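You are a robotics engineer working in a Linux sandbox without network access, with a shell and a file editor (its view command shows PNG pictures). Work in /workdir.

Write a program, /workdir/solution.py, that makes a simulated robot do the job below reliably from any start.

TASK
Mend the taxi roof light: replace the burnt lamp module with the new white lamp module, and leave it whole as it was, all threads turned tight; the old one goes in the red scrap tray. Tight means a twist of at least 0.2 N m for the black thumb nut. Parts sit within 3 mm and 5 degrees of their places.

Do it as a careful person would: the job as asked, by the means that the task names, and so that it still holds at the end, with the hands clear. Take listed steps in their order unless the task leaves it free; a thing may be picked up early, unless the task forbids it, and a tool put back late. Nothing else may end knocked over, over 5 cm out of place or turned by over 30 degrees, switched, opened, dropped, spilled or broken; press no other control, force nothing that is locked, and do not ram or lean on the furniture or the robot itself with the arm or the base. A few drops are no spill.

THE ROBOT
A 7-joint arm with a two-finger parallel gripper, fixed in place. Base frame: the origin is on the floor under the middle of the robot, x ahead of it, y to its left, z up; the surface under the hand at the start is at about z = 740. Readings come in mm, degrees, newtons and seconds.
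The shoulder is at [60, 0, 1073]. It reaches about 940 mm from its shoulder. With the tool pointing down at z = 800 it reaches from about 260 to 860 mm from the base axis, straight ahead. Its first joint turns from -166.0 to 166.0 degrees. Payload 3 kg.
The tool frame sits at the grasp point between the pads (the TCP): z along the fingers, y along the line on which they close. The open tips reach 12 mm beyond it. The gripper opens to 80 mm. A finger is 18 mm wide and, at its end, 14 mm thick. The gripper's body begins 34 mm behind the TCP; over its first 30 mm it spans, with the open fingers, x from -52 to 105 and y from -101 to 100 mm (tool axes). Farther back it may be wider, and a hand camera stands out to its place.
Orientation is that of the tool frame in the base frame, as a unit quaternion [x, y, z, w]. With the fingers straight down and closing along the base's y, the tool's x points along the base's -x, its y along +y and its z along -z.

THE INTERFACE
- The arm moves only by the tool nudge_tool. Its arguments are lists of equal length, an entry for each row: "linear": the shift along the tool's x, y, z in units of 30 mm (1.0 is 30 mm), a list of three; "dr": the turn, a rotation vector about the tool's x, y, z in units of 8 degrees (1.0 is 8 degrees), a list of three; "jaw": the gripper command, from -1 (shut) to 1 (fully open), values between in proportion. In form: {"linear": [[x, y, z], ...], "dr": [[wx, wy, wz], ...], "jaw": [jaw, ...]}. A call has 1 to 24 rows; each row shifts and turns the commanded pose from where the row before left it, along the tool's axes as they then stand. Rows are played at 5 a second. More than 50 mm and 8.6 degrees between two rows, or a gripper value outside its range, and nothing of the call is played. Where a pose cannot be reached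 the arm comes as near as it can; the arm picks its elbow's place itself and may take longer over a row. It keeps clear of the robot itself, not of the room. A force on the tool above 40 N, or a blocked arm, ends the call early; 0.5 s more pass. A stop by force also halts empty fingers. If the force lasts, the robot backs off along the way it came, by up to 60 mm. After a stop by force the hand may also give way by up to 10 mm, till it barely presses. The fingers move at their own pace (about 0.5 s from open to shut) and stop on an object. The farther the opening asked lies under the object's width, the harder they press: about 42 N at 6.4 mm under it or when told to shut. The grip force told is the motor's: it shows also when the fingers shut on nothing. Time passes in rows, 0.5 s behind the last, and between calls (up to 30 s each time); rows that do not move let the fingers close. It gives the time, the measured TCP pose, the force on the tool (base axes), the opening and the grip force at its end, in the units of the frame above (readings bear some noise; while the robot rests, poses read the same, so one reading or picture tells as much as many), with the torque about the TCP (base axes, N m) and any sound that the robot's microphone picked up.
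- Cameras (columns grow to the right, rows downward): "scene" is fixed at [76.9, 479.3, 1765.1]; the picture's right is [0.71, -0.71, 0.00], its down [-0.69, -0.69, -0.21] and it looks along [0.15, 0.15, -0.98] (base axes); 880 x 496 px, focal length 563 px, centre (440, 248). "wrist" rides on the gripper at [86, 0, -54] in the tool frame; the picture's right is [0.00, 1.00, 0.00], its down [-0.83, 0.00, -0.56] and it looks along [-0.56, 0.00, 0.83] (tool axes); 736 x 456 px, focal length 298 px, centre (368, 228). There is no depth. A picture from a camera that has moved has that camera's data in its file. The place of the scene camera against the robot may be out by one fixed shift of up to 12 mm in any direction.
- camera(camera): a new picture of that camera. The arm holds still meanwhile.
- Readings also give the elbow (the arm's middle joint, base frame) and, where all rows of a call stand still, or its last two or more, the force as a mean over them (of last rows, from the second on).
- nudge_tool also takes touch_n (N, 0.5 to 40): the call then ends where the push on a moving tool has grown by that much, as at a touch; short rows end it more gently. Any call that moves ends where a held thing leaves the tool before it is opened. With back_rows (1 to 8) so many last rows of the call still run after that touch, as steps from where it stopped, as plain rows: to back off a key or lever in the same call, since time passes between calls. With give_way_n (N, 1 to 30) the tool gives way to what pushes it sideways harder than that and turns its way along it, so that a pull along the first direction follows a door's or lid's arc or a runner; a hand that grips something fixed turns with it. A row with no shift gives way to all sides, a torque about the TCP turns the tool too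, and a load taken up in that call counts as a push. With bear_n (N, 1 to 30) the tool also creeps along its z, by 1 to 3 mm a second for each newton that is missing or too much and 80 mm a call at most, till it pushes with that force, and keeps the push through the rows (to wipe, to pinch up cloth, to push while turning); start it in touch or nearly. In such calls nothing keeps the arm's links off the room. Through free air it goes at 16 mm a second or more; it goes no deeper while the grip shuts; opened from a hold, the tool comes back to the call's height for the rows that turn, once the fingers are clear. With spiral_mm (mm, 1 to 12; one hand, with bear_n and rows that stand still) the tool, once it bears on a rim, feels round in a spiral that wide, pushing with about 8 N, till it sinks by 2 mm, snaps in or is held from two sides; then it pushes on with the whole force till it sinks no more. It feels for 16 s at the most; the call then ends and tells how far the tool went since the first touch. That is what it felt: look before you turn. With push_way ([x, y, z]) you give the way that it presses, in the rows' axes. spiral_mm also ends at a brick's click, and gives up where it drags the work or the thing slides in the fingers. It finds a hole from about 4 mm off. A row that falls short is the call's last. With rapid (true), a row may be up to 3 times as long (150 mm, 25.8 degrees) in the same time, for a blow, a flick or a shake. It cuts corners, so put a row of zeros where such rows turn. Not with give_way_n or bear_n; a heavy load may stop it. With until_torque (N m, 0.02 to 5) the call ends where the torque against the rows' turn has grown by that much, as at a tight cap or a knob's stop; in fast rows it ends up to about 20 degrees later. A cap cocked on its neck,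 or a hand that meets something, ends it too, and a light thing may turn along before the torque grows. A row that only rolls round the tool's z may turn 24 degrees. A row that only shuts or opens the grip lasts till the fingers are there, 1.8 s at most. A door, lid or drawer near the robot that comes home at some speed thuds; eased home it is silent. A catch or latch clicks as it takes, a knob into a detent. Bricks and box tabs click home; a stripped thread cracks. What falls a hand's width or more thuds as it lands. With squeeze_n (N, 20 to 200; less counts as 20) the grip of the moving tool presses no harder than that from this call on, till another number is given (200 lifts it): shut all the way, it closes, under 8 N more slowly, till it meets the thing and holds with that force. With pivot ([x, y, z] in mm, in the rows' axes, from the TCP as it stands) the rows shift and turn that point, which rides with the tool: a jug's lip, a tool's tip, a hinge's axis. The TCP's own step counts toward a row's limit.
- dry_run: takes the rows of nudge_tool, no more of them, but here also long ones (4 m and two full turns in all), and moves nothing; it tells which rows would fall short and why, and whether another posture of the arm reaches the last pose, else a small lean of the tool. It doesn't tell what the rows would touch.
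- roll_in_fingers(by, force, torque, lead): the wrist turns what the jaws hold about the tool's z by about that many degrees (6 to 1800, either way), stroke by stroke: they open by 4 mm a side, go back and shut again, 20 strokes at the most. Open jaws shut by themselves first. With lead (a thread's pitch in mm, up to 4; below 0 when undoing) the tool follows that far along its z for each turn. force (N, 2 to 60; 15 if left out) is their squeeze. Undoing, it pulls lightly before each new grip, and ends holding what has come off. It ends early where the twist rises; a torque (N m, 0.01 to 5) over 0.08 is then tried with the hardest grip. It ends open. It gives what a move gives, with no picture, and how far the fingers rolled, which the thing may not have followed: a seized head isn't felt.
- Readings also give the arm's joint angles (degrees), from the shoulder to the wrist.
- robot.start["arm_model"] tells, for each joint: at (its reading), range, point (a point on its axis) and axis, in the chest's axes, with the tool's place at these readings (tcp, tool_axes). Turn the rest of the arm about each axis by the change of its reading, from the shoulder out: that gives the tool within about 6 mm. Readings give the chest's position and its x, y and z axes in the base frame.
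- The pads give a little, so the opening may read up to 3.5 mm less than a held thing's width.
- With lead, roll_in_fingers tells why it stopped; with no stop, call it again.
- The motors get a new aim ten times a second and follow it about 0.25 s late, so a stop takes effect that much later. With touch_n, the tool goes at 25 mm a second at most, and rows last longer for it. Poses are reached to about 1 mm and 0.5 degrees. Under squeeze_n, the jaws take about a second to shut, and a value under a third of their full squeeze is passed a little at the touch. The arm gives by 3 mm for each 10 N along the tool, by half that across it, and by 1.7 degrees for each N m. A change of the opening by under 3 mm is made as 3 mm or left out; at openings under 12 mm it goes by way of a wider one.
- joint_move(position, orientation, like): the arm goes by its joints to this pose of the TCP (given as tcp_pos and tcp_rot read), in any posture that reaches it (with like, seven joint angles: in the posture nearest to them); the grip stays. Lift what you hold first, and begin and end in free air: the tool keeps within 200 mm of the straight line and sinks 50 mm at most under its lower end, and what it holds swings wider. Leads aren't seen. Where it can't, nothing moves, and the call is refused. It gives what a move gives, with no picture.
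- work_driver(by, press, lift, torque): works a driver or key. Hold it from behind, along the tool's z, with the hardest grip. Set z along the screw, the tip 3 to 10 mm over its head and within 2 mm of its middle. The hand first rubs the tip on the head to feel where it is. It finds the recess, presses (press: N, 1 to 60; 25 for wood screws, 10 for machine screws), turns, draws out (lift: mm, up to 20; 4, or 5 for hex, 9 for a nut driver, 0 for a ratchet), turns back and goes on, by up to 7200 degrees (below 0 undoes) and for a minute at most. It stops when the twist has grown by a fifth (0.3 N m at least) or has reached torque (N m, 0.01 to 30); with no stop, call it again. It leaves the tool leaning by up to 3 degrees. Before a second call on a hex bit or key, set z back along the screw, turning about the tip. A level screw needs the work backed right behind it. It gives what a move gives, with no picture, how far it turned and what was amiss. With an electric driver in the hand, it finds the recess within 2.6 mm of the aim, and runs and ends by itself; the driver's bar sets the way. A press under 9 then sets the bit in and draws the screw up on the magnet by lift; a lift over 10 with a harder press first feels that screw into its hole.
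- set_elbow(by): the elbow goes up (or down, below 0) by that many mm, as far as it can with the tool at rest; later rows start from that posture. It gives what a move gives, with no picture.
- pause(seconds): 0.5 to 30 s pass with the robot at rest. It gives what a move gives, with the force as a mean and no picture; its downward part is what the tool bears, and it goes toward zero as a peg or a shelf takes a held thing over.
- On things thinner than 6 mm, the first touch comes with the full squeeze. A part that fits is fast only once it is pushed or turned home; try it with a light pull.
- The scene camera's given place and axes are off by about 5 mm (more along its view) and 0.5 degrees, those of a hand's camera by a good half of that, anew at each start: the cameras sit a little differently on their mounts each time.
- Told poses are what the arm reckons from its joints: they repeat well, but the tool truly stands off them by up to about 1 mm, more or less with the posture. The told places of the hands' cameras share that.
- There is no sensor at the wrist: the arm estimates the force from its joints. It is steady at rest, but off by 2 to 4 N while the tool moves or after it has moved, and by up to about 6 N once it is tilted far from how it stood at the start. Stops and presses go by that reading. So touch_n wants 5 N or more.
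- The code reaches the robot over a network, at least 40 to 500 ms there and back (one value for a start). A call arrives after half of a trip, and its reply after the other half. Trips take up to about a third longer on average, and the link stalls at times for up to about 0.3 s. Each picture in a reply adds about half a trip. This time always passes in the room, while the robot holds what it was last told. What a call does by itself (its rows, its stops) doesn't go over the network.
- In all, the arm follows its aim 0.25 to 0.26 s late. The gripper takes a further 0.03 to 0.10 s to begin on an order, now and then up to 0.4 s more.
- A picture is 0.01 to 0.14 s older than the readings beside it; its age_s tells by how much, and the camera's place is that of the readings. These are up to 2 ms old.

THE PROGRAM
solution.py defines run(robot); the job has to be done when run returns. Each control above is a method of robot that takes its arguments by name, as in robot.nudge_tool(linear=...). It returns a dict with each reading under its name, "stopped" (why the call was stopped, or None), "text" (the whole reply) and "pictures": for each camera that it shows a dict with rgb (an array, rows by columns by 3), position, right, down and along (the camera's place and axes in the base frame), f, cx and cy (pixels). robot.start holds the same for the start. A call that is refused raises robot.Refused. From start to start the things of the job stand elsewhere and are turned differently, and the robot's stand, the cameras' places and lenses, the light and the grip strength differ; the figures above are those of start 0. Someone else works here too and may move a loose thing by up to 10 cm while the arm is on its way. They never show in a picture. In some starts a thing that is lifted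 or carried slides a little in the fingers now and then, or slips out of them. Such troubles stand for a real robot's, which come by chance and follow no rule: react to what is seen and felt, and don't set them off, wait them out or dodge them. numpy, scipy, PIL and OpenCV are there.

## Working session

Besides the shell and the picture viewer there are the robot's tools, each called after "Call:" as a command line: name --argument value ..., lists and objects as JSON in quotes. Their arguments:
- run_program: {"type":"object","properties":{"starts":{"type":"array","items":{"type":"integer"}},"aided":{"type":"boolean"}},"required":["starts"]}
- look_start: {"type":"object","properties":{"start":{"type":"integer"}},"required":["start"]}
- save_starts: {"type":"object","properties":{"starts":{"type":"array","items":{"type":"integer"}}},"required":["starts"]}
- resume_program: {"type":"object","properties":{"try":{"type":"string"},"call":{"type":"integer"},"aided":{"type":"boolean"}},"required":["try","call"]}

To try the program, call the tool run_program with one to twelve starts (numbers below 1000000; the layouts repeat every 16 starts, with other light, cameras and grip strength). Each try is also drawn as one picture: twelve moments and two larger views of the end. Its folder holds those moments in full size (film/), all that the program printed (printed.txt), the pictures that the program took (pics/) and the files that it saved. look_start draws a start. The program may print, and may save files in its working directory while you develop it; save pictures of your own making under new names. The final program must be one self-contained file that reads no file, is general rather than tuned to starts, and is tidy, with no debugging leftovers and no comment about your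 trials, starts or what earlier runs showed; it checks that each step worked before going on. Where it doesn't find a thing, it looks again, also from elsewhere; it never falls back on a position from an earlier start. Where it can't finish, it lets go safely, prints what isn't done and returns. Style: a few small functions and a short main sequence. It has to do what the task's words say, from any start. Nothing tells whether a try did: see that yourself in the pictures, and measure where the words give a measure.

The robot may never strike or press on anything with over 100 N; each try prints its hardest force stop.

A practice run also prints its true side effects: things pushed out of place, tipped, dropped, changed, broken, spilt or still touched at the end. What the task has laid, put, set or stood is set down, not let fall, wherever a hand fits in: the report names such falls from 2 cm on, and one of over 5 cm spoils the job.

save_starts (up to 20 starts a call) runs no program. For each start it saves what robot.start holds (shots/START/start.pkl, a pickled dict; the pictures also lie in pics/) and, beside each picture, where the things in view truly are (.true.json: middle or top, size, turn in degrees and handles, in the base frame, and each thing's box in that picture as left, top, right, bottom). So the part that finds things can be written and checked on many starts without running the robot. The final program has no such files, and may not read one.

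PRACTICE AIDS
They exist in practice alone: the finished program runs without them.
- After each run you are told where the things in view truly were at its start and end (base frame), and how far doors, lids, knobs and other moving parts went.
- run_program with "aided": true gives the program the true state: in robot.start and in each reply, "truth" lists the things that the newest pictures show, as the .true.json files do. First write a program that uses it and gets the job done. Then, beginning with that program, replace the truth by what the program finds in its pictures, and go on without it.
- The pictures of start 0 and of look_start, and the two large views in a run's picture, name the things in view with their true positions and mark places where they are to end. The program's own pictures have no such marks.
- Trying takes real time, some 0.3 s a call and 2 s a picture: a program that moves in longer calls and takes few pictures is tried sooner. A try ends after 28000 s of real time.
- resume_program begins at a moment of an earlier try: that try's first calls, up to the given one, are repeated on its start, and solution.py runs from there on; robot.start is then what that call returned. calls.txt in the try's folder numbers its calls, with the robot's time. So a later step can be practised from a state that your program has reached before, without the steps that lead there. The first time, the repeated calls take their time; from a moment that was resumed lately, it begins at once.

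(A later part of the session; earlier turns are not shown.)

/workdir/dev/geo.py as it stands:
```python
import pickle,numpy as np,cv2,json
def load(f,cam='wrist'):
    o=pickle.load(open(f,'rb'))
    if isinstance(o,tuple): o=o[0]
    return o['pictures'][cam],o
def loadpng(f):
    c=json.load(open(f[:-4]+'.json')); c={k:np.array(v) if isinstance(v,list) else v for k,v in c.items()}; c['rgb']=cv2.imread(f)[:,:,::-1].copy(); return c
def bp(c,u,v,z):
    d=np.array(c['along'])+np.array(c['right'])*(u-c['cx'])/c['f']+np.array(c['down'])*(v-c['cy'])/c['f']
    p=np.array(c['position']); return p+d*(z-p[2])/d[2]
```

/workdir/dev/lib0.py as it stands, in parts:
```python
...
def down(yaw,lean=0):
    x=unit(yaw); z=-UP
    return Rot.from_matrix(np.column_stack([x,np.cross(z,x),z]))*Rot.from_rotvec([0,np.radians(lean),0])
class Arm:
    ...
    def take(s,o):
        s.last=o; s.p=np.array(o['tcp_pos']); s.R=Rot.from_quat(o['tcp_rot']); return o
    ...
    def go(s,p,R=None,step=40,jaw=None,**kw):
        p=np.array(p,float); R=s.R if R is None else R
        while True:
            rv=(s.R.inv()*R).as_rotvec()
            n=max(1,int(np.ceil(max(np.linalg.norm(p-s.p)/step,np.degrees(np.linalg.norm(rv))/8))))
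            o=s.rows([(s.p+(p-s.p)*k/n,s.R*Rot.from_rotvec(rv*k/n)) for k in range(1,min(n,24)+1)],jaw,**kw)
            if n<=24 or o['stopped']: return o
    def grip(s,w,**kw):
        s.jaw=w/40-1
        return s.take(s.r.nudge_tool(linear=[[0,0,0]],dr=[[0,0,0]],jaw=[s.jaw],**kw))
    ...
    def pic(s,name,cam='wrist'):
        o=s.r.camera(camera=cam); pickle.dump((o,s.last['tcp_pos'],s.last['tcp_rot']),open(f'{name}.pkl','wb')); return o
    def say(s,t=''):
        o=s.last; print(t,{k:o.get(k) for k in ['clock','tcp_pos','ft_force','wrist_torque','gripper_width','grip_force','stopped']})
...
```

View /workdir/dev/m.png

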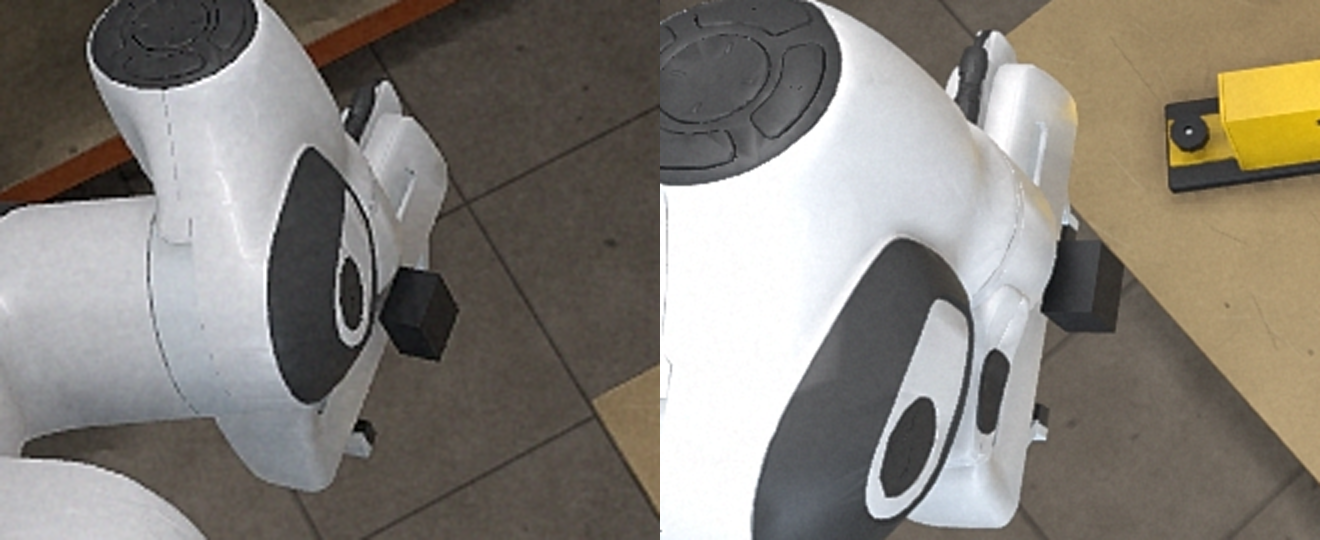

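```bash
cd /workdir; cat > dev/e2.py <<'E'
def tr(a,name='t'):
    o=a.pic(name)
    print('   T',[(t['name'][:9],t['centre'],t['yaw'],t['tilt']) for t in o['truth'] if 'centre' in t and 'red' not in t['name'] and 'leaf' not in t['name']])
    return o
def run(robot):
    a=Arm(robot)
    n=np.array([200.7,565.1,767]); yaw=-92.7
    a.go([n[0],n[1],860],down(yaw),jaw=0.1)
    a.go([n[0],n[1],800],down(yaw)); a.say()
    a.go([n[0],n[1],779],down(yaw),touch_n=6); a.say()
    for d in (0,-9,-18):
        a.go([n[0],n[1],779],down(yaw+d)); a.say(d)
        a.grip(0,squeeze_n=20); a.say(' shut')
        if d==0: tr(a,'g')
        a.grip(38)
    tr(a)
    a.grip(0,squeeze_n=200); a.say(' shut')
    for d in range(-12,19,6):
        o=a.go([n[0],n[1],779],down(yaw+d)); a.say(d)
    print(o['text'])
    tr(a)
    a.grip(38)
    for k in range(10):
        a.go([n[0],n[1],779],down(yaw-18))
        a.grip(0,squeeze_n=20)
        a.go([n[0],n[1],779],down(yaw+18)); a.say(k)
        a.grip(38)
    a.go([n[0],n[1],779],down(yaw))
    tr(a,'h')
    o=a.take(robot.roll_in_fingers(by=-18,lead=-1)); print(o['text'])
    tr(a)
E
cat dev/lib0.py dev/e2.py > solution.py
```

```text
(no output)
```

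Call:
run_program --starts '[0]' --aided true

```text
start 0: the program ran to its end; ended at 88 s after 67 calls; force stops 0; side effects: none; picture: runs/003_start0/film.png
truly, at the start (base frame, mm): roof light base middle [207.0, 703.0, 756.0], turned -93.0 degrees; yellow taxi hood middle [207.0, 703.0, 789.0], turned -93.0 degrees; white lamp module middle [1.0, 820.0, 747.0], turned -173.0 degrees; black thumb nut middle [214.0, 841.0, 767.0], turned -93.0 degrees; black thumb nut middle [201.0, 565.0, 767.0], turned -93.0 degrees; red scrap tray top [488.0, 562.0, 744.0], turned -37.0 degrees; red arrow face middle [578.0, 359.0, 758.0], turned 45.0 degrees; red scrap tray middle [488.0, 562.0, 757.0], turned -37.0 degrees
truly, at the end (base frame, mm): roof light base middle [207.0, 702.0, 756.0], turned -93.0 degrees; yellow taxi hood middle [207.0, 702.0, 789.0], turned -93.0 degrees; white lamp module middle [1.0, 820.0, 747.0], turned -173.0 degrees; black thumb nut middle [214.0, 840.0, 767.0], turned -93.0 degrees; black thumb nut middle [201.0, 565.0, 769.0], turned -36.0 degrees; red scrap tray top [488.0, 562.0, 744.0], turned -37.0 degrees; red scrap tray middle [488.0, 562.0, 757.0], turned -37.0 degrees; red arrow face middle [578.0, 359.0, 758.0], turned 45.0 degrees
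200.7, 565.3, 779.6], 'ft_force': [2.7, 4.2, -0.9], 'wrist_torque': [-0.4, 0.0, 0.08], 'gripper_width': 27.3, 'grip_force': 20.5, 'stopped': None}
2 {'clock': 40.4, 'tcp_pos': [200.2, 565.1, 778.8], 'ft_force': [-0.9, 1.7, -0.4], 'wrist_torque': [-0.17, -0.17, -0.06], 'gripper_width': 27.3, 'grip_force': 20.8, 'stopped': None}
3 {'clock': 46.0, 'tcp_pos': [200.1, 565.5, 779.1], 'ft_force': [-0.9, 4.1, 0.4], 'wrist_torque': [-0.29, -0.02, 0.0], 'gripper_width': 27.3, 'grip_force': 20.2, 'stopped': None}
4 {'clock': 51.6, 'tcp_pos': [200.5, 565.5, 779.4], 'ft_force': [0.9, 1.1, 4.3], 'wrist_torque': [-0.14, 0.16, 0.23], 'gripper_width': 27.3, 'grip_force': 19.9, 'stopped': None}
5 {'clock': 57.3, 'tcp_pos': [200.5, 564.6, 779.0], 'ft_force': [-1.4, -1.2, 1.2], 'wrist_torque': [-0.03, 0.04, 0.05], 'gripper_width': 27.3, 'grip_force': 20.6, 'stopped': None}
6 {'clock': 63.0, 'tcp_pos': [200.0, 565.3, 779.3], 'ft_force': [0.3, 1.4, 0.0], 'wrist_torque': [-0.38, 0.04, 0.03], 'gripper_width': 27.3, 'grip_force': 20.2, 'stopped': None}
7 {'clock': 68.7, 'tcp_pos': [200.1, 565.2, 779.2], 'ft_force': [0.0, 2.3, 0.7], 'wrist_torque': [-0.33, -0.1, 0.03], 'gripper_width': 27.3, 'grip_force': 20.5, 'stopped': None}
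8 {'clock': 74.4, 'tcp_pos': [200.3, 565.1, 778.9], 'ft_force': [-1.5, 0.0, 0.0], 'wrist_torque': [-0.28, -0.11, 0.11], 'gripper_width': 27.3, 'grip_force': 20.7, 'stopped': None}
9 {'clock': 79.8, 'tcp_pos': [200.7, 564.3, 779.0], 'ft_force': [1.1, -3.4, 1.3], 'wrist_torque': [0.02, 0.12, 0.01], 'gripper_width': 27.3, 'grip_force': 20.1, 'stopped': None}
   T [('roof ligh', [208.0, 702.0, 756.0], -93.0, 0), ('yellow ta', [208.0, 702.0, 789.0], -93.0, 0), ('white lam', [1.0, 820.0, 747.0], -173.0, 0), ('black thu', [214.0, 840.0, 767.0], -93.0, 0), ('black thu', [201.0, 565.0, 769.0], -54.0, 0)]
clock: 88.1
tcp_pos: [200.0, 566.1, 779.4]
tcp_rot: [0.793, -0.609, 0.0, -0.002]
ft_force: [0.4, 1.6, -0.1]
mean force: [0.16, 1.51, -0.1]
wrist_torque: [-0.2, 0.15, 0.17]
gripper_width: 41.3
grip_force: 0.0
joint angles: [65.7, 34.5, 9.7, 118.5, -12.2, 27.7, -20.4]
elbow: [149.1, 230.1, 1287.1]
chest position: [-0.0, 0.1, 1073.0]
chest axes: [[1.0, 0.0, 0.0], [0.0, 1.0, 0.0], [0.0, 0.0, 1.0]]
fingers rolled: -18.0
strokes: 1
   T [('roof ligh', [207.0, 702.0, 756.0], -93.0, 0), ('yellow ta', [207.0, 702.0, 789.0], -93.0, 0), ('white lam', [1.0, 820.0, 747.0], -173.0, 0), ('black thu', [214.0, 840.0, 767.0], -93.0, 0), ('black thu', [201.0, 565.0, 769.0], -36.0, 0)]
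```

```bash
cd /workdir/runs/003_start0; sed -e "s/'clock'//;s/'tcp_pos'//;s/'ft_force'/F/;s/'wrist_torque'/M/;s/'gripper_width'/w/;s/'grip_force'/g/;s/'stopped': None//" printed.txt | head -n 48
```

```text
 {: 3.8, : [201.2, 565.2, 800.4], F: [-1.5, 3.2, 1.4], M: [-0.52, -0.09, 0.1], w: 43.9, g: 0.0, }
 {: 5.8, : [201.0, 564.9, 778.8], F: [-0.5, 2.4, 0.5], M: [-0.35, -0.07, 0.14], w: 43.9, g: 0.1, 'stopped': "stopped in row 1: the force on the tool changed by as much as was asked; the commanded pose now lies on the row's line, as far along as the tool got"}
0 {: 6.6, : [199.8, 565.7, 778.8], F: [-0.3, 2.5, 0.6], M: [-0.48, -0.06, 0.11], w: 43.9, g: 0.1, }
 shut {: 8.4, : [199.9, 565.6, 778.8], F: [-0.3, 2.0, 1.4], M: [-0.52, 0.15, 0.1], w: 26.3, g: 16.6, }
   T [('roof ligh', [207.0, 703.0, 756.0], -93.0, 0), ('yellow ta', [207.0, 703.0, 789.0], -93.0, 0), ('white lam', [1.0, 820.0, 747.0], -173.0, 0), ('black thu', [214.0, 841.0, 767.0], -93.0, 0), ('black thu', [200.0, 565.0, 767.0], -93.0, 0)]
-9 {: 10.6, : [200.7, 565.3, 779.4], F: [0.2, 2.6, 0.1], M: [-0.57, -0.07, 0.24], w: 38.2, g: 0.1, }
 shut {: 12.0, : [200.3, 565.4, 779.5], F: [-0.9, 5.0, 0.0], M: [-0.51, -0.02, -0.01], w: 26.8, g: 19.8, }
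-18 {: 14.1, : [200.5, 565.7, 779.0], F: [-0.4, 1.6, -0.9], M: [-0.36, -0.11, 0.06], w: 38.0, g: 0.0, }
 shut {: 15.5, : [200.4, 565.4, 778.9], F: [-0.1, 1.8, -0.8], M: [-0.34, 0.08, -0.04], w: 27.3, g: 19.6, }
   T [('roof ligh', [207.0, 703.0, 756.0], -93.0, 0), ('yellow ta', [207.0, 703.0, 789.0], -93.0, 0), ('white lam', [1.0, 820.0, 747.0], -173.0, 0), ('black thu', [214.0, 841.0, 767.0], -93.0, 0), ('black thu', [200.0, 565.0, 767.0], -93.0, 0)]
 shut {: 17.7, : [200.4, 565.4, 778.8], F: [-0.6, 1.1, -0.5], M: [-0.26, 0.14, 0.08], w: 27.0, g: 42.0, }
-12 {: 18.6, : [200.4, 565.4, 778.8], F: [0.0, 0.3, -0.8], M: [-0.39, -0.31, 0.11], w: 27.0, g: 42.1, }
-6 {: 19.4, : [200.4, 565.4, 778.8], F: [-1.4, 2.5, -0.2], M: [-0.17, 0.47, -0.03], w: 27.0, g: 41.6, }
0 {: 20.2, : [200.5, 565.3, 778.9], F: [-2.3, 3.2, -0.3], M: [-0.1, -0.3, 0.06], w: 27.0, g: 42.0, }
6 {: 21.1, : [200.5, 565.3, 778.9], F: [-1.3, 5.0, -0.2], M: [-0.37, -0.1, 0.03], w: 27.0, g: 42.0, }
12 {: 21.9, : [201.2, 564.5, 778.9], F: [-1.7, 5.4, -0.6], M: [-0.49, -0.01, 0.13], w: 27.0, g: 42.2, }
18 {: 22.8, : [201.2, 564.5, 778.9], F: [-0.8, 3.0, -0.4], M: [-0.28, -0.07, -0.03], w: 27.0, g: 41.9, }
clock: 22.8
tcp_pos: [201.2, 564.5, 778.9]
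tcp_rot: [0.796, -0.605, 0.001, 0.001]
ft_force: [-0.8, 3.0, -0.4]
wrist_torque: [-0.28, -0.07, -0.03]
gripper_width: 27.0
grip_force: 41.9
joint angles: [67.7, 34.3, 7.7, 118.5, -9.4, 28.0, -23.1]
elbow: [143.0, 231.0, 1288.1]
joints allow a turn about the tool's z of: [180.0, -220.0]
chest position: [-0.0, 0.2, 1073.0]
chest axes: [[1.0, 0.0, 0.0], [0.0, 1.0, -0.0001], [0.0, 0.0001, 1.0]]
   T [('roof ligh', [208.0, 702.0, 756.0], -93.0, 0), ('yellow ta', [208.0, 702.0, 789.0], -93.0, 0), ('white lam', [1.0, 820.0, 747.0], -173.0, 0), ('black thu', [214.0, 840.0, 767.0], -93.0, 0), ('black thu', [202.0, 565.0, 768.0], -57.0, 0)]
0 {: 28.6, : [200.8, 565.1, 778.7], F: [2.7, 4.3, 0.6], M: [-0.25, -0.2, 0.18], w: 27.3, g: 19.9, }
1 {: 34.7, : [200.7, 565.3, 779.6], F: [2.7, 4.2, -0.9], M: [-0.4, 0.0, 0.08], w: 27.3, g: 20.5, }
2 {: 40.4, : [200.2, 565.1, 778.8], F: [-0.9, 1.7, -0.4], M: [-0.17, -0.17, -0.06], w: 27.3, g: 20.8, }
3 {: 46.0, : [200.1, 565.5, 779.1], F: [-0.9, 4.1, 0.4], M: [-0.29, -0.02, 0.0], w: 27.3, g: 20.2, }
4 {: 51.6, : [200.5, 565.5, 779.4], F: [0.9, 1.1, 4.3], M: [-0.14, 0.16, 0.23], w: 27.3, g: 19.9, }
5 {: 57.3, : [200.5, 564.6, 779.0], F: [-1.4, -1.2, 1.2], M: [-0.03, 0.04, 0.05], w: 27.3, g: 20.6, }
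6 {: 63.0, : [200.0, 565.3, 779.3], F: [0.3, 1.4, 0.0], M: [-0.38, 0.04, 0.03], w: 27.3, g: 20.2, }
7 {: 68.7, : [200.1, 565.2, 779.2], F: [0.0, 2.3, 0.7], M: [-0.33, -0.1, 0.03], w: 27.3, g: 20.5, }
8 {: 74.4, : [200.3, 565.1, 778.9], F: [-1.5, 0.0, 0.0], M: [-0.28, -0.11, 0.11], w: 27.3, g: 20.7, }
9 {: 79.8, : [200.7, 564.3, 779.0], F: [1.1, -3.4, 1.3], M: [0.02, 0.12, 0.01], w: 27.3, g: 20.1, }
   T [('roof ligh', [208.0, 702.0, 756.0], -93.0, 0), ('yellow ta', [208.0, 702.0, 789.0], -93.0, 0), ('white lam', [1.0, 820.0, 747.0], -173.0, 0), ('black thu', [214.0, 840.0, 767.0], -93.0, 0), ('black thu', [201.0, 565.0, 769.0], -54.0, 0)]
clock: 88.1
tcp_pos: [200.0, 566.1, 779.4]
tcp_rot: [0.793, -0.609, 0.0, -0.002]
ft_force: [0.4, 1.6, -0.1]
mean force: [0.16, 1.51, -0.1]
wrist_torque: [-0.2, 0.15, 0.17]
gripper_width: 41.3
```

```bash
cd /workdir; cat > dev/lib0.py <<'E'
import numpy as np, cv2, pickle
from scipy.spatial.transform import Rotation as Rot
np.set_printoptions(precision=1,suppress=True,linewidth=200)
UP=np.array([0,0,1.])
def unit(a): return np.array([np.cos(np.radians(a)),np.sin(np.radians(a)),0.])
def down(yaw,lean=0):
    x=unit(yaw); z=-UP
    return Rot.from_matrix(np.column_stack([x,np.cross(z,x),z]))*Rot.from_rotvec([0,np.radians(lean),0])
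STD={'text','clock','tcp_pos','tcp_rot','ft_force','wrist_torque','gripper_width','grip_force','joint angles','elbow',"joints allow a turn about the tool's z of",'chest position','chest axes','truth','pictures'}
class Arm:
    def __init__(s,robot):
        s.r=robot; s.take(robot.start); s.jaw=min(1,s.last['gripper_width']/40-1) if s.last['grip_force']<2 else -1; s.n=0
    def take(s,o):
        s.last=o; s.p=np.array(o['tcp_pos']); s.R=Rot.from_quat(o['tcp_rot']); return o
    def rows(s,poses,jaw=None,**kw):
        if jaw is not None: s.jaw=jaw
        p,R=s.p,s.R; L=[];D=[];J=[]
        for row in poses:
            q,Q=row[:2]
            if len(row)>2: s.jaw=row[2]/40-1
            L.append((R.inv().apply(np.array(q)-p)/30).tolist()); D.append(((R.inv()*Q).as_rotvec(degrees=True)/8).tolist()); p,R=np.array(q),Q; J.append(s.jaw)
        o=s.take(s.r.nudge_tool(linear=L,dr=D,jaw=J,**kw))
        if not o['stopped'] and 'bear_n' not in kw and 'give_way_n' not in kw and np.linalg.norm(p-s.p)<12: s.p,s.R=p,R
        return o
    def go(s,p,R=None,step=40,jaw=None,**kw):
        p=np.array(p,float); R=s.R if R is None else R
        for _ in range(4):
            rv=(s.R.inv()*R).as_rotvec()
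            n=max(1,int(np.ceil(max(np.linalg.norm(p-s.p)/step,np.degrees(np.linalg.norm(rv))/8))))
            o=s.rows([(s.p+(p-s.p)*k/n,s.R*Rot.from_rotvec(rv*k/n)) for k in range(1,min(n,24)+1)],jaw,**kw)
            if n<=24 or o['stopped']: return o
    def grip(s,w,**kw):
        return s.rows([(s.p,s.R,w)],**kw)
    def jm(s,p,R,**kw):
        return s.take(s.r.joint_move(position=list(map(float,p)),orientation=R.as_quat().tolist(),**kw))
    def pic(s,name,cam='wrist'):
        o=s.r.camera(camera=cam); pickle.dump((o,s.last['tcp_pos'],s.last['tcp_rot']),open(f'{name}.pkl','wb')); return o
    def say(s,t=''):
        o=s.last; R=Rot.from_quat(o['tcp_rot'])
        print(t,o['clock'],np.array(o['tcp_pos']),'e',np.array(o['tcp_pos'])-s.p,(R*s.R.inv()).as_rotvec(degrees=True),'F',np.array(o['ft_force']),'Mz',o['wrist_torque'][2],'w',o['gripper_width'],o['grip_force'],{k:v for k,v in o.items() if k not in STD and v is not None} or '')
def truth(o,name): return [t for t in o['truth'] if t['name']==name]
def tr(a,name='t',only='',cam='wrist'):
    o=a.pic(name,cam)
    print('   T',' '.join(f"{t['name'].split()[-1]}{[int(x) for x in t['centre']]}/{t['yaw']:.0f}/{t['tilt']}" for t in o['truth'] if 'centre' in t and 'red' not in t['name'] and 'leaf' not in t['name'] and only in t['name']))
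    return o
E
cat > dev/e3.py <<'E'
def run(robot):
    a=Arm(robot)
    n=np.array([200.7,565.1,0]); yaw=-92.7
    a.go(n+UP*860,down(yaw),jaw=0.0); a.say()
    a.go(n+UP*800,down(yaw)); a.say()
    for z in (782,780,779,778,777,776,775,774):
        a.go(n+UP*z,down(yaw)); a.say()
        if a.last['ft_force'][2]>7: break
    z=779
    a.go(n+UP*z,down(yaw)); a.say()
    o=a.take(robot.roll_in_fingers(by=-18,lead=-1,force=40)); a.say()
    for k in range(140):
        z=779+k*0.1
        a.go(n+UP*z,down(yaw-18))
        o=a.take(robot.roll_in_fingers(by=-36,lead=-1))
        odd=set(o)-STD-{'stopped','mean force','fingers rolled','strokes'} or o['stopped'] or o['gripper_width']<30
        if k%5==0 or odd:
            a.say(k); tr(a,f'u{k}','nut')
        if odd: break
E
cat dev/lib0.py dev/e3.py > solution.py
```

```text
(no output)
```

Call:
run_program --starts '[0]' --aided true

```text
start 0: the program ran to its end; ended at 1120 s after 320 calls; force stops 0; side effects: none; picture: runs/004_start0/film.png
truly, at the start (base frame, mm): roof light base middle [207.0, 703.0, 756.0], turned -93.0 degrees; yellow taxi hood middle [207.0, 703.0, 789.0], turned -93.0 degrees; white lamp module middle [1.0, 820.0, 747.0], turned -173.0 degrees; black thumb nut middle [214.0, 841.0, 767.0], turned -93.0 degrees; black thumb nut middle [201.0, 565.0, 767.0], turned -93.0 degrees; red scrap tray top [488.0, 562.0, 744.0], turned -37.0 degrees; red arrow face middle [578.0, 359.0, 758.0], turned 45.0 degrees; red scrap tray middle [488.0, 562.0, 757.0], turned -37.0 degrees
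truly, at the end (base frame, mm): roof light base middle [208.0, 703.0, 756.0], turned -93.0 degrees; yellow taxi hood middle [208.0, 703.0, 789.0], turned -93.0 degrees; white lamp module middle [1.0, 820.0, 747.0], turned -173.0 degrees; black thumb nut middle [214.0, 841.0, 767.0], turned -92.0 degrees; black thumb nut middle [201.0, 565.0, 773.0], turned -75.0 degrees; red scrap tray top [488.0, 562.0, 744.0], turned -37.0 degrees; red scrap tray middle [488.0, 562.0, 757.0], turned -37.0 degrees; red arrow face middle [578.0, 359.0, 758.0], turned 45.0 degrees
ers rolled': -36.0, 'strokes': 1}
   T nut[214, 841, 767]/-93/0 nut[201, 565, 773]/-39/0
85 698.3 [200.6 565.1 787.8] e [0. 0. 0.] [0. 0. 0.] F [0.7 2.  0.3] Mz 0.06 w 41.1 0.0 {'mean force': [0.66, 1.9, 0.3], 'fingers rolled': -36.0, 'strokes': 1}
   T nut[214, 841, 767]/-92/0 nut[201, 565, 773]/141/0
90 737.2 [200.9 564.8 787.9] e [0. 0. 0.] [0. 0. 0.] F [ 0.7  2.  -0.1] Mz 0.27 w 41.1 0.0 {'mean force': [0.7, 1.92, -0.1], 'fingers rolled': -36.0, 'strokes': 1}
   T nut[214, 841, 767]/-92/0 nut[201, 565, 773]/-38/0
95 776.1 [201.  565.1 788.7] e [0. 0. 0.] [0. 0. 0.] F [0.4 0.8 0.8] Mz 0.11 w 41.1 0.0 {'mean force': [0.33, 0.72, 0.71], 'fingers rolled': -36.0, 'strokes': 1}
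   T nut[214, 841, 767]/-92/0 nut[202, 565, 773]/142/0
100 815.5 [200.8 565.  789.3] e [0. 0. 0.] [0. 0. 0.] F [1.1 1.4 1.1] Mz 0.18 w 41.1 0.2 {'mean force': [1.02, 1.41, 1.1], 'fingers rolled': -36.0, 'strokes': 1}
   T nut[214, 841, 767]/-92/0 nut[201, 565, 773]/-38/0
105 854.5 [200.8 565.2 789.4] e [0. 0. 0.] [0. 0. 0.] F [1.1 0.8 0.1] Mz 0.29 w 41.1 0.1 {'mean force': [1.14, 0.85, 0.12], 'fingers rolled': -36.0, 'strokes': 1}
   T nut[214, 841, 767]/-92/0 nut[201, 565, 773]/142/0
110 893.4 [200.6 565.2 789.5] e [0. 0. 0.] [0. 0. 0.] F [1.9 1.3 0. ] Mz 0.0 w 41.1 0.0 {'mean force': [1.94, 1.34, -0.09], 'fingers rolled': -36.0, 'strokes': 1}
   T nut[214, 841, 767]/-92/0 nut[201, 565, 773]/-39/0
115 932.4 [200.9 565.4 791.4] e [0. 0. 0.] [0. 0. 0.] F [ 1.1  1.4 -0.5] Mz 0.07 w 40.8 0.1 {'mean force': [1.05, 1.55, -0.4], 'fingers rolled': -36.0, 'strokes': 1}
   T nut[214, 841, 767]/-92/0 nut[201, 565, 773]/141/0
120 971.7 [201.2 564.3 790.8] e [0. 0. 0.] [0. 0. 0.] F [1.7 1.5 0.3] Mz 0.29 w 40.8 0.1 {'mean force': [1.67, 1.45, 0.31], 'fingers rolled': -36.0, 'strokes': 1}
   T nut[214, 841, 767]/-92/0 nut[202, 565, 773]/-38/0
125 1010.9 [200.8 565.  791.7] e [0. 0. 0.] [0. 0. 0.] F [-0.5  2.2  0.6] Mz 0.21 w 40.8 0.0 {'mean force': [-0.45, 2.06, 0.65], 'fingers rolled': -36.0, 'strokes': 1}
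   T nut[214, 841, 767]/-92/0 nut[201, 565, 773]/141/0
130 1050.1 [201.2 565.2 792. ] e [0. 0. 0.] [0. 0. 0.] F [ 1.2  1.1 -0.2] Mz 0.17 w 40.8 0.1 {'mean force': [1.35, 0.91, -0.29], 'fingers rolled': -36.0, 'strokes': 1}
   T nut[214, 841, 767]/-92/0 nut[202, 565, 773]/-39/0
135 1089.2 [200.7 565.5 792.8] e [0. 0. 0.] [0. 0. 0.] F [ 1.9  1.2 -0.2] Mz 0.23 w 40.8 0.0 {'mean force': [1.86, 1.2, -0.26], 'fingers rolled': -36.0, 'strokes': 1}
   T nut[214, 841, 767]/-92/0 nut[201, 565, 773]/141/0
```

```bash
cd /workdir/runs/004_start0; head -n 14 printed.txt
```

```text
 2.8 [201.1 565.2 859.5] e [ 0.4  0.1 -0.5] [-0.2  0.1  0.3] F [-0.3  2.8  1.2] Mz 0.15 w 40.0 0.0 
 3.8 [201.4 565.4 800.4] e [0.7 0.3 0.4] [-0.2  0.  -0.1] F [-1.5  2.9  1.2] Mz 0.11 w 40.0 0.0 
 4.6 [201.4 565.5 782.2] e [0.7 0.4 0.2] [-0.1  0.1 -0.1] F [0.5 2.3 0.6] Mz 0.13 w 40.0 0.0 
 5.5 [200.9 565.  779.8] e [ 0.2 -0.1 -0.2] [-0.1  0.1 -0.1] F [0.  2.3 0.5] Mz 0.2 w 40.0 0.1 
 6.3 [201.1 564.9 778.7] e [ 0.4 -0.2 -0.3] [-0.1  0.1 -0.1] F [-0.2  2.3  0.7] Mz 0.09 w 40.0 0.1 
 7.1 [201.1 565.1 778.3] e [0.4 0.  0.3] [ 0.   0.  -0.1] F [-0.5  2.1  2.2] Mz 0.14 w 40.0 0.0 
 7.9 [201.1 565.2 778.2] e [0.4 0.1 1.2] [ 0.1 -0.1 -0.1] F [-0.5  1.5  3.3] Mz 0.12 w 40.0 0.0 
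 8.7 [201.2 565.4 778.1] e [0.5 0.3 2.1] [ 0.5 -0.  -0.1] F [-0.6  0.5  5.1] Mz 0.04 w 40.0 0.0 
 9.6 [201.3 565.5 778. ] e [0.6 0.4 3. ] [ 0.5 -0.  -0.1] F [-2.   0.8  7. ] Mz 0.1 w 40.0 0.0 
 10.4 [201.3 565.6 777.9] e [0.6 0.5 3.9] [ 0.6 -0.  -0.1] F [-0.9  1.9  8.7] Mz 0.13 w 40.0 0.0 
 11.2 [201.9 564.9 778.7] e [ 1.2 -0.2 -0.3] [-0.1  0.1 -0.1] F [-0.4  2.1  0.4] Mz 0.36 w 40.0 0.0 
 23.5 [201.  565.2 778.9] e [0. 0. 0.] [0. 0. 0.] F [-0.6  1.8  0.3] Mz 0.04 w 40.8 0.1 {'mean force': [-0.44, 1.94, 0.53], 'fingers rolled': -18.0, 'strokes': 2}
0 31.3 [200.6 565.2 779. ] e [0. 0. 0.] [0. 0. 0.] F [-0.2  1.   0.6] Mz 0.15 w 41.1 0.0 {'mean force': [-0.3, 1.06, 0.68], 'fingers rolled': -36.0, 'strokes': 1}
   T nut[214, 841, 767]/-93/0 nut[201, 565, 768]/-39/0
```

```bash
cd /workdir/runs/004_start0; grep -A1 -E '^[0-9]+ ' printed.txt | grep -v '^--' | paste - - | awk '{print $1,$NF,$(NF-1),$(NF-2)}' | head -18; python3 - <<'E'
import sys; sys.path.insert(0,'/workdir/dev')
from geo import *
ims=[]
for k in (0,20,30,40,50,80):
    c,o=load(f'u{k}.pkl'); ims.append(cv2.resize(c['rgb'][220:400,260:476,::-1],None,fx=2.2,fy=2.2,interpolation=cv2.INTER_CUBIC))
cv2.imwrite('/workdir/dev/m.png',np.vstack([np.hstack(ims[:3]),np.hstack(ims[3:])]))
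E
```

```text
0 768]/-39/0 565, nut[201,
5 768]/141/0 565, nut[201,
10 769]/-38/0 565, nut[201,
15 769]/142/0 565, nut[201,
20 770]/-38/0 565, nut[201,
25 770]/142/0 565, nut[201,
30 771]/-39/0 565, nut[201,
35 771]/141/0 565, nut[201,
40 772]/-38/0 565, nut[201,
45 772]/142/0 565, nut[201,
50 773]/-38/0 565, nut[201,
55 773]/142/0 565, nut[201,
60 773]/-38/0 565, nut[201,
65 773]/143/0 565, nut[201,
70 773]/-37/0 565, nut[201,
75 773]/141/0 565, nut[202,
80 773]/-39/0 565, nut[201,
85 773]/141/0 565, nut[201,
```

View /workdir/dev/m.png

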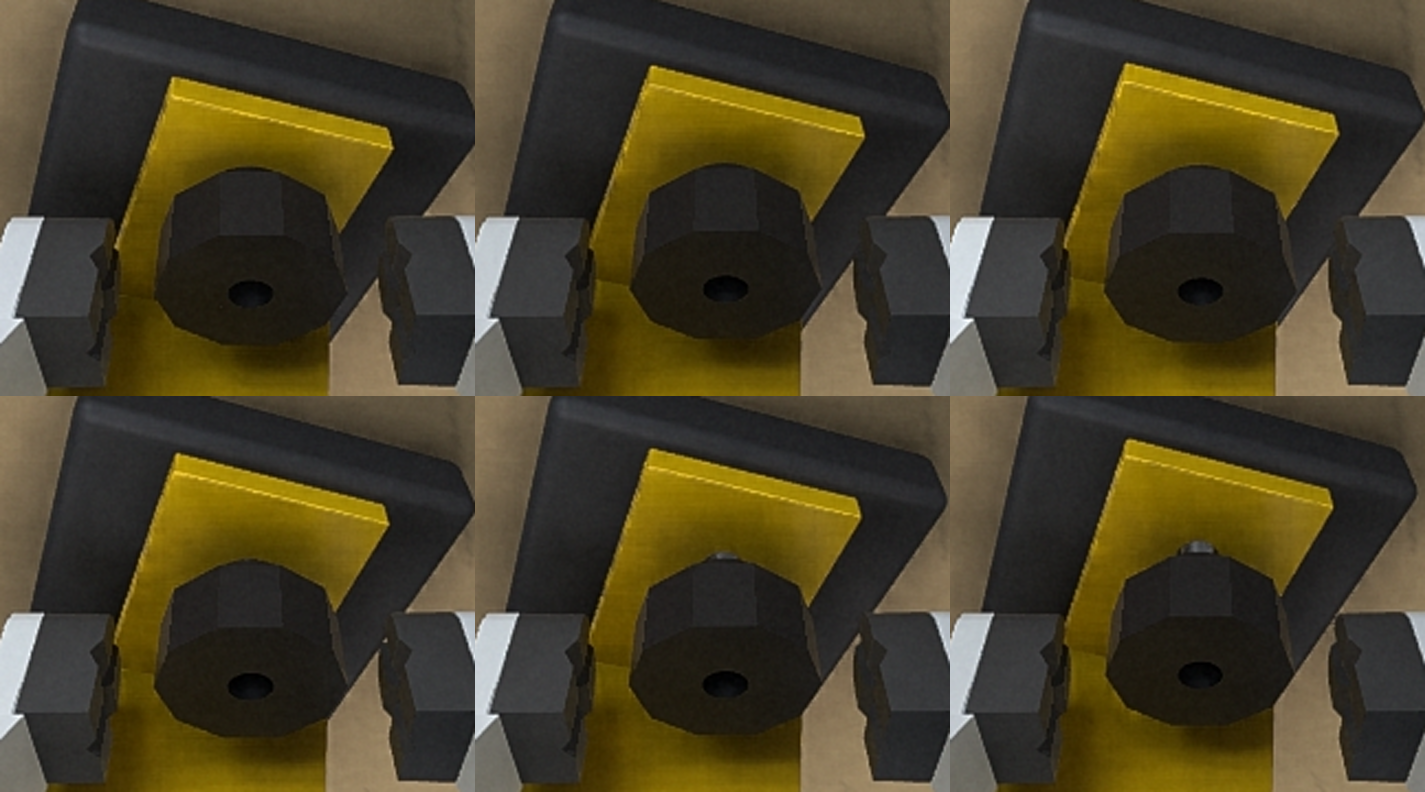

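```bash
cd /workdir; cat > dev/e4.py <<'E'
def strokes(a,n,yaw,z0,count,sgn):
    k=0
    while k<count:
        rows=[]
        for j in range(4):
            z=z0+min(5.5,0.1*k); p=n+UP*z
            if j: rows+=[(pp,down(yaw)),(pp,down(yaw-18*sgn))]
            else: pp=p; rows+=[(a.p,down(yaw)),(a.p,down(yaw-18*sgn))]; pp=a.p
            rows+=[(pp,down(yaw-18*sgn),20),(pp,down(yaw)),(pp,down(yaw+18*sgn)),(pp,down(yaw+18*sgn),35)]
            k+=1
        a.rows(rows); 
        if k%12==4: a.say(k); tr(a,only='nut')
        a.go(p)
def run(robot):
    a=Arm(robot)
    c=np.array([207.4,703,0]); u=unit(-92.7); v=unit(-2.7)
    for n,yaw,park in ((c+138*u,-92.7,[330,480,0]),(c-138*u,-92.7,[340,550,0])):
        a.go(n+UP*860,down(yaw),jaw=0.0)
        a.go(n+UP*795,down(yaw))
        for z in (790,786,783,781,780,779,778,777):
            a.go(n+UP*z,down(yaw)); 
            if n[1]>700: a.say()
            if a.last['ft_force'][2]>6: break
        z0=max(780,a.last['tcp_pos'][2]+2)
        a.go(n+UP*z0,down(yaw))
        strokes(a,n,yaw,z0,64,1)
        a.go(a.p,down(yaw)); a.grip(0); a.say('grip')
        a.go(a.p+UP*20,step=5); a.say('lift'); a.go(a.p+UP*60); tr(a,f'held{n[1]:.0f}')
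        a.go(park+UP*860); a.go(park+UP*775); a.go(park+UP*758,step=3,touch_n=6); a.say('down')
        a.grip(40); a.go(park+UP*860); tr(a,f'parked{n[1]:.0f}')
    a.go(c+UP*880,down(-92.7),jaw=1); a.pic('hood0')
    a.go(c+UP*805); a.grip(0); a.say('hood')
    a.go(c+UP*835,step=5); a.say(); a.go(c+UP*900); tr(a,'hood1')
    o=robot.pause(seconds=1); print(o['mean force'])
    p=c+v*150+u*-30
    a.go(p+UP*900); a.go(p+UP*805); a.go(p+UP*788,step=3,touch_n=6); a.say('down'); a.grip(80); a.go(p+UP*900)
    o=robot.pause(seconds=1); print(o['mean force'])
    a.go(c+UP*900); o=tr(a,'in0'); print(o['truth'])
    a.go(c+UP*820,down(-92.7)); tr(a,'in1')
    a.go(c+UP*820,down(-182.7)); a.pic('in2')
    a.go(c+UP*785-v*20,down(-182.7,-10)); a.pic('in3')
    a.go(c+UP*860,down(-182.7))
    a.go(c+UP*860,down(-92.7))
E
cat dev/lib0.py dev/e4.py > solution.py
```

```text
(no output)
```

Call:
run_program --starts '[0]' --aided true

```text
start 0: the program ran to its end; ended at 375 s after 144 calls; force stops 4, the hardest at 177 N; side effects: none; picture: runs/005_start0/film.png
truly, at the start (base frame, mm): roof light base middle [207.0, 703.0, 756.0], turned -93.0 degrees; yellow taxi hood middle [207.0, 703.0, 789.0], turned -93.0 degrees; white lamp module middle [1.0, 820.0, 747.0], turned -173.0 degrees; black thumb nut middle [214.0, 841.0, 767.0], turned -93.0 degrees; black thumb nut middle [201.0, 565.0, 767.0], turned -93.0 degrees; red scrap tray top [488.0, 562.0, 744.0], turned -37.0 degrees; red arrow face middle [578.0, 359.0, 758.0], turned 45.0 degrees; red scrap tray middle [488.0, 562.0, 757.0], turned -37.0 degrees
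truly, at the end (base frame, mm): roof light base middle [283.0, 608.0, 756.0], turned -70.0 degrees; yellow taxi hood middle [283.0, 608.0, 789.0], turned -70.0 degrees; white lamp module middle [1.0, 820.0, 747.0], turned -173.0 degrees; black thumb nut middle [235.0, 738.0, 767.0], turned -70.0 degrees; black thumb nut middle [331.0, 479.0, 773.0], turned 87.0 degrees; red scrap tray top [488.0, 562.0, 744.0], turned -37.0 degrees; red scrap tray middle [488.0, 562.0, 757.0], turned -37.0 degrees; roof light leaflet middle [427.0, 976.0, 873.0], turned -45.0 degrees
in row 3: the force on the tool changed by as much as was asked; the commanded pose now lies on the row's line, as far along as the tool got", 'stops so far': '1, the hardest at 56 N', 'stopped in row 3': "the force on the tool changed by as much as was asked; the commanded pose now lies on the row's line, as far along as the tool got"}
   T base[283, 609, 756]/-70/0 hood[283, 609, 789]/-70/0 module[1, 820, 747]/-173/0 nut[235, 738, 767]/-70/0 nut[331, 479, 773]/87/0
hood 351.1 [207.  703.3 835.6] e [ 0.4 -0.2 -0.2] [-0.4  0.1 -0.2] F [1.1 1.5 1.4] Mz 0.17 w 0.0 31.2 {'mean force': [1.18, 1.53, 1.62], 'stops so far': '2, the hardest at 177 N'}
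 352.0 [207.1 703.2 834.8] e [-0.3  0.2 -0.2] [-0.4  0.1 -0.2] F [1.2 1.7 1.4] Mz 0.24 w 0.0 31.1 {'stops so far': '2, the hardest at 177 N'}
   T base[283, 609, 756]/-70/0 hood[283, 609, 789]/-70/0 module[1, 820, 747]/-173/0 nut[235, 738, 767]/-70/0 nut[331, 479, 773]/87/0
[-0.37, 0.84, 0.3]
down 359.3 [358.7 725.1 787.2] e [ 0.1 -0.8 -0.8] [-0.4  0.1 -0.2] F [0.6 0.6 0.5] Mz 0.14 w 0.0 30.9 {'stops so far': '2, the hardest at 177 N'}
[0.14, 1.12, 0.26]
   T base[283, 609, 756]/-70/0 hood[283, 609, 789]/-70/0 module[1, 820, 747]/-173/0 nut[235, 738, 767]/-70/0 nut[331, 479, 773]/87/0
[{'name': 'roof light base', 'centre': [283.0, 609.0, 756.0], 'size': [320.0, 70.0, 32.0], 'yaw': -70.0, 'tilt': 0, 'foot_top_z': [740.0, 772.0]}, {'name': 'yellow taxi hood', 'centre': [283.0, 609.0, 789.0], 'size': [312.0, 58.0, 70.0], 'yaw': -70.0, 'tilt': 0, 'foot_top_z': [754.0, 824.0]}, {'name': 'white lamp module', 'centre': [1.0, 820.0, 747.0], 'size': [46.0, 18.0, 15.0], 'yaw': -173.0, 'tilt': 0, 'foot_top_z': [740.0, 755.0]}, {'name': 'black thumb nut', 'centre': [235.0, 738.0, 767.0], 'size': [28.0, 27.0, 17.0], 'yaw': -70.0, 'tilt': 0, 'foot_top_z': [759.0, 776.0]}, {'name': 'black thumb nut', 'centre': [331.0, 479.0, 773.0], 'size': [28.0, 27.0, 17.0], 'yaw': 87.0, 'tilt': 0, 'foot_top_z': [764.0, 781.0]}, {'name': 'red scrap tray', 'top': [488.0, 562.0, 744.0], 'size': [104.0, 134.0], 'yaw': -37.0}, {'name': 'red scrap tray', 'centre': [488.0, 562.0, 757.0], 'size': [110.0, 140.0, 35.0], 'yaw': -37.0, 'tilt': 0, 'foot_top_z': [740.0, 775.0]}, {'name': 'roof light leaflet', 'centre': [427.0, 976.0, 873.0], 'size': [420.0, 193.0, 265.0], 'yaw': -45.0, 'tilt': 0, 'foot_top_z': [740.0, 1005.0]}]
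   T base[283, 609, 756]/-70/0 hood[283, 609, 789]/-70/0 module[1, 820, 747]/-173/0 nut[235, 738, 767]/-70/0 nut[331, 479, 773]/87/0
```

```bash
cd /workdir/runs/005_start0; head -n 46 printed.txt | cut -c1-200
```

```text
4 20.1 [201.4 565.  780.2] e [ 0.5 -0.2  0. ] [-0.1 -0.2  0.1] F [0.1 1.4 0.7] Mz 0.09 w 34.8 0.1 
   T nut[214, 841, 767]/-92/0 nut[202, 565, 768]/40/0
16 48.5 [201.1 564.7 781.4] e [ 0.2 -0.5  0.1] [ 0.2 -0.1 -0. ] F [1.7 1.5 0.4] Mz 0.24 w 35.1 0.1 
   T nut[214, 841, 767]/-93/0 nut[202, 565, 769]/43/0
28 76.8 [201.7 564.6 782.5] e [ 0.8 -0.6  0. ] [-0.   0.2  0.1] F [0.3 2.2 0.1] Mz 0.21 w 35.6 0.1 
   T nut[214, 840, 767]/-93/0 nut[201, 565, 770]/59/0
40 104.6 [201.1 565.  783.3] e [ 0.2 -0.2 -0.4] [ 0.  0. -0.] F [0.9 1.3 0.4] Mz 0.12 w 35.4 0.1 
   T nut[214, 840, 767]/-93/0 nut[202, 565, 771]/75/0
52 133.1 [201.8 565.2 784.6] e [ 0.9  0.  -0.3] [-0.2 -0.  -0.1] F [1.2 2.  0. ] Mz 0.04 w 35.4 0.1 
   T nut[214, 840, 767]/-93/0 nut[202, 565, 772]/71/0
64 161.6 [201.2 564.7 786. ] e [ 0.3 -0.5  0.3] [ 0.  0. -0.] F [0.7 0.7 0.1] Mz 0.05 w 35.1 0.1 
   T nut[214, 840, 767]/-93/0 nut[202, 565, 773]/101/0
grip 164.9 [201.5 564.9 785.9] e [ 0.6 -0.3  0.2] [ 0.  -0.  -0.1] F [-0.1  0.8 -0.1] Mz 0.04 w 26.8 42.0 {'mean force': [0.1, 0.86, -0.01]}
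lift 166.3 [200.9 564.9 802. ] e [ 0.  -0.3 -3.7] [-0.2  0.  -0.1] F [ 1.1  4.1 -7.6] Mz 0.16 w 26.8 42.5 
   T base[207, 691, 799]/-93/16 hood[208, 700, 831]/-93/16 module[1, 820, 747]/-173/0 nut[214, 826, 772]/-93/16 nut[202, 563, 853]/100/16
down 171.3 [331.  480.6 783.7] e [0. 0. 0.] [0. 0. 0.] F [ 0.6  1.7 -3.1] Mz 0.15 w 26.0 42.4 {'stopped': "stopped in row 2: the force on the tool changed by as much as was asked; the commanded pose n
   T base[283, 608, 756]/-70/0 hood[283, 608, 789]/-70/0 module[1, 820, 747]/-173/0 nut[236, 738, 767]/-70/0 nut[331, 479, 773]/87/0
 177.8 [228.2 789.9 856. ] e [0. 0. 0.] [0. 0. 0.] F [0.7 0.9 1.2] Mz 0.3 w 39.8 0.0 {'out of reach, approached as far as the arm can': 'row 1 (row 1: the arm is stretched; short by 27.0 mm and 0.0 de
 178.7 [227.4 790.1 853.8] e [0. 0. 0.] [0. 0. 0.] F [0.2 1.2 1.1] Mz 0.18 w 39.8 0.0 {'out of reach, approached as far as the arm can': 'row 1 (row 1: the arm is stretched; short by 27.0 mm and 0.0 d
 179.5 [227.4 790.2 852.7] e [0. 0. 0.] [0. 0. 0.] F [0.1 1.1 1.2] Mz 0.11 w 39.8 0.0 {'out of reach, approached as far as the arm can': 'row 1 (row 1: the arm is stretched; short by 28.0 mm and 0.0 d
 180.3 [226.5 790.3 851. ] e [0. 0. 0.] [0. 0. 0.] F [0.3 1.2 1.6] Mz 0.13 w 39.8 0.1 {'out of reach, approached as far as the arm can': 'row 1 (row 1: the arm is stretched; short by 28.0 mm and 0.0 d
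 181.1 [226.4 790.3 849. ] e [0. 0. 0.] [0. 0. 0.] F [0.1 1.1 0.8] Mz 0.05 w 39.8 0.1 {'out of reach, approached as far as the arm can': 'row 1 (row 1: the arm is stretched; short by 28.0 mm and 0.0 d
 181.9 [226.1 790.5 847.9] e [0. 0. 0.] [0. 0. 0.] F [0.4 1.5 0.9] Mz -0.04 w 39.8 0.1 {'out of reach, approached as far as the arm can': 'row 1 (row 1: the arm is stretched; short by 28.0 mm and 0.0 
 182.8 [225.4 791.1 846.8] e [0. 0. 0.] [0. 0. 0.] F [0.4 1.5 1. ] Mz 0.09 w 39.8 0.1 {'out of reach, approached as far as the arm can': 'row 1 (row 1: the arm is stretched; short by 28.0 mm and 0.0 d
 183.6 [225.4 791.1 845.8] e [0. 0. 0.] [0. 0. 0.] F [0.5 1.6 1.3] Mz 0.06 w 39.8 0.1 {'out of reach, approached as far as the arm can': 'row 1 (row 1: the arm is stretched; short by 28.0 mm and 0.0 d
4 193.5 [224.2 789.9 845.7] e [-0.3 -1.4 -0.2] [ 0.1  0.1 -0. ] F [1.  1.1 1.1] Mz 0.04 w 34.8 0.1 
   T nut[236, 738, 767]/-70/0 nut[331, 479, 773]/87/0
16 221.0 [223.8 789.5 846.6] e [-0.3 -0.1  0.2] [ 0.1 -0.1 -0. ] F [0.4 0.8 0.1] Mz 0.02 w 34.8 0.1 
   T nut[236, 738, 767]/-70/0 nut[331, 479, 773]/87/0
28 248.9 [222.6 790.1 846.2] e [ 0.1  0.1 -0.2] [0.  0.  0.1] F [0.8 2.1 0.5] Mz 0.09 w 34.8 0.0 
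   T nut[236, 738, 767]/-70/0 nut[331, 479, 773]/87/0
40 277.7 [221.2 791.5 846.7] e [ 0.1  0.  -0.5] [ 0.2 -0.1 -0.2] F [1.4 1.6 0.8] Mz 0.08 w 35.1 0.1 
   T nut[236, 738, 767]/-70/0 nut[331, 479, 773]/87/0
52 305.6 [220.5 790.3 847.3] e [-0.1 -0.2  0. ] [ 0.1  0.1 -0. ] F [ 1.3  1.8 -0.3] Mz 0.16 w 35.1 0.1 
   T nut[236, 738, 767]/-70/0 nut[331, 479, 773]/87/0
64 333.7 [219.8 790.8 847.9] e [-0.3  0.1  0.3] [-0.2 -0.   0.1] F [0.  1.  0.2] Mz 0.23 w 35.1 0.0 
   T nut[236, 738, 767]/-70/0 nut[331, 479, 773]/87/0
grip 337.1 [219.2 790.6 847.7] e [-0.2  0.  -0.4] [-0.1 -0.1 -0.1] F [-0.4  2.1  1.2] Mz -0.05 w 0.0 32.4 {'mean force': [-0.61, 2.07, 1.14]}
lift 338.5 [219.3 790.9 867.9] e [-0.1  0.3 -0.2] [-0.   0.  -0.1] F [0.  1.2 1.2] Mz 0.28 w 0.0 32.2 
   T base[283, 608, 756]/-70/0 hood[283, 608, 789]/-70/0 module[1, 820, 747]/-173/0 nut[236, 738, 767]/-70/0 nut[331, 479, 773]/87/0
down 344.8 [340.  549.8 835.5] e [0. 0. 0.] [0. 0. 0.] F [ 1.2 -0.5  4.3] Mz 0.2 w 0.0 0.0 {'stopped': "stopped in row 3: the force on the tool changed by as much as was asked; the commanded pose now 
   T base[283, 609, 756]/-70/0 hood[283, 609, 789]/-70/0 module[1, 820, 747]/-173/0 nut[235, 738, 767]/-70/0 nut[331, 479, 773]/87/0
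hood 351.1 [207.  703.3 835.6] e [ 0.4 -0.2 -0.2] [-0.4  0.1 -0.2] F [1.1 1.5 1.4] Mz 0.17 w 0.0 31.2 {'mean force': [1.18, 1.53, 1.62], 'stops so far': '2, the hardest at 177 N'}
 352.0 [207.1 703.2 834.8] e [-0.3  0.2 -0.2] [-0.4  0.1 -0.2] F [1.2 1.7 1.4] Mz 0.24 w 0.0 31.1 {'stops so far': '2, the hardest at 177 N'}
   T base[283, 609, 756]/-70/0 hood[283, 609, 789]/-70/0 module[1, 820, 747]/-173/0 nut[235, 738, 767]/-70/0 nut[331, 479, 773]/87/0
[-0.37, 0.84, 0.3]
```

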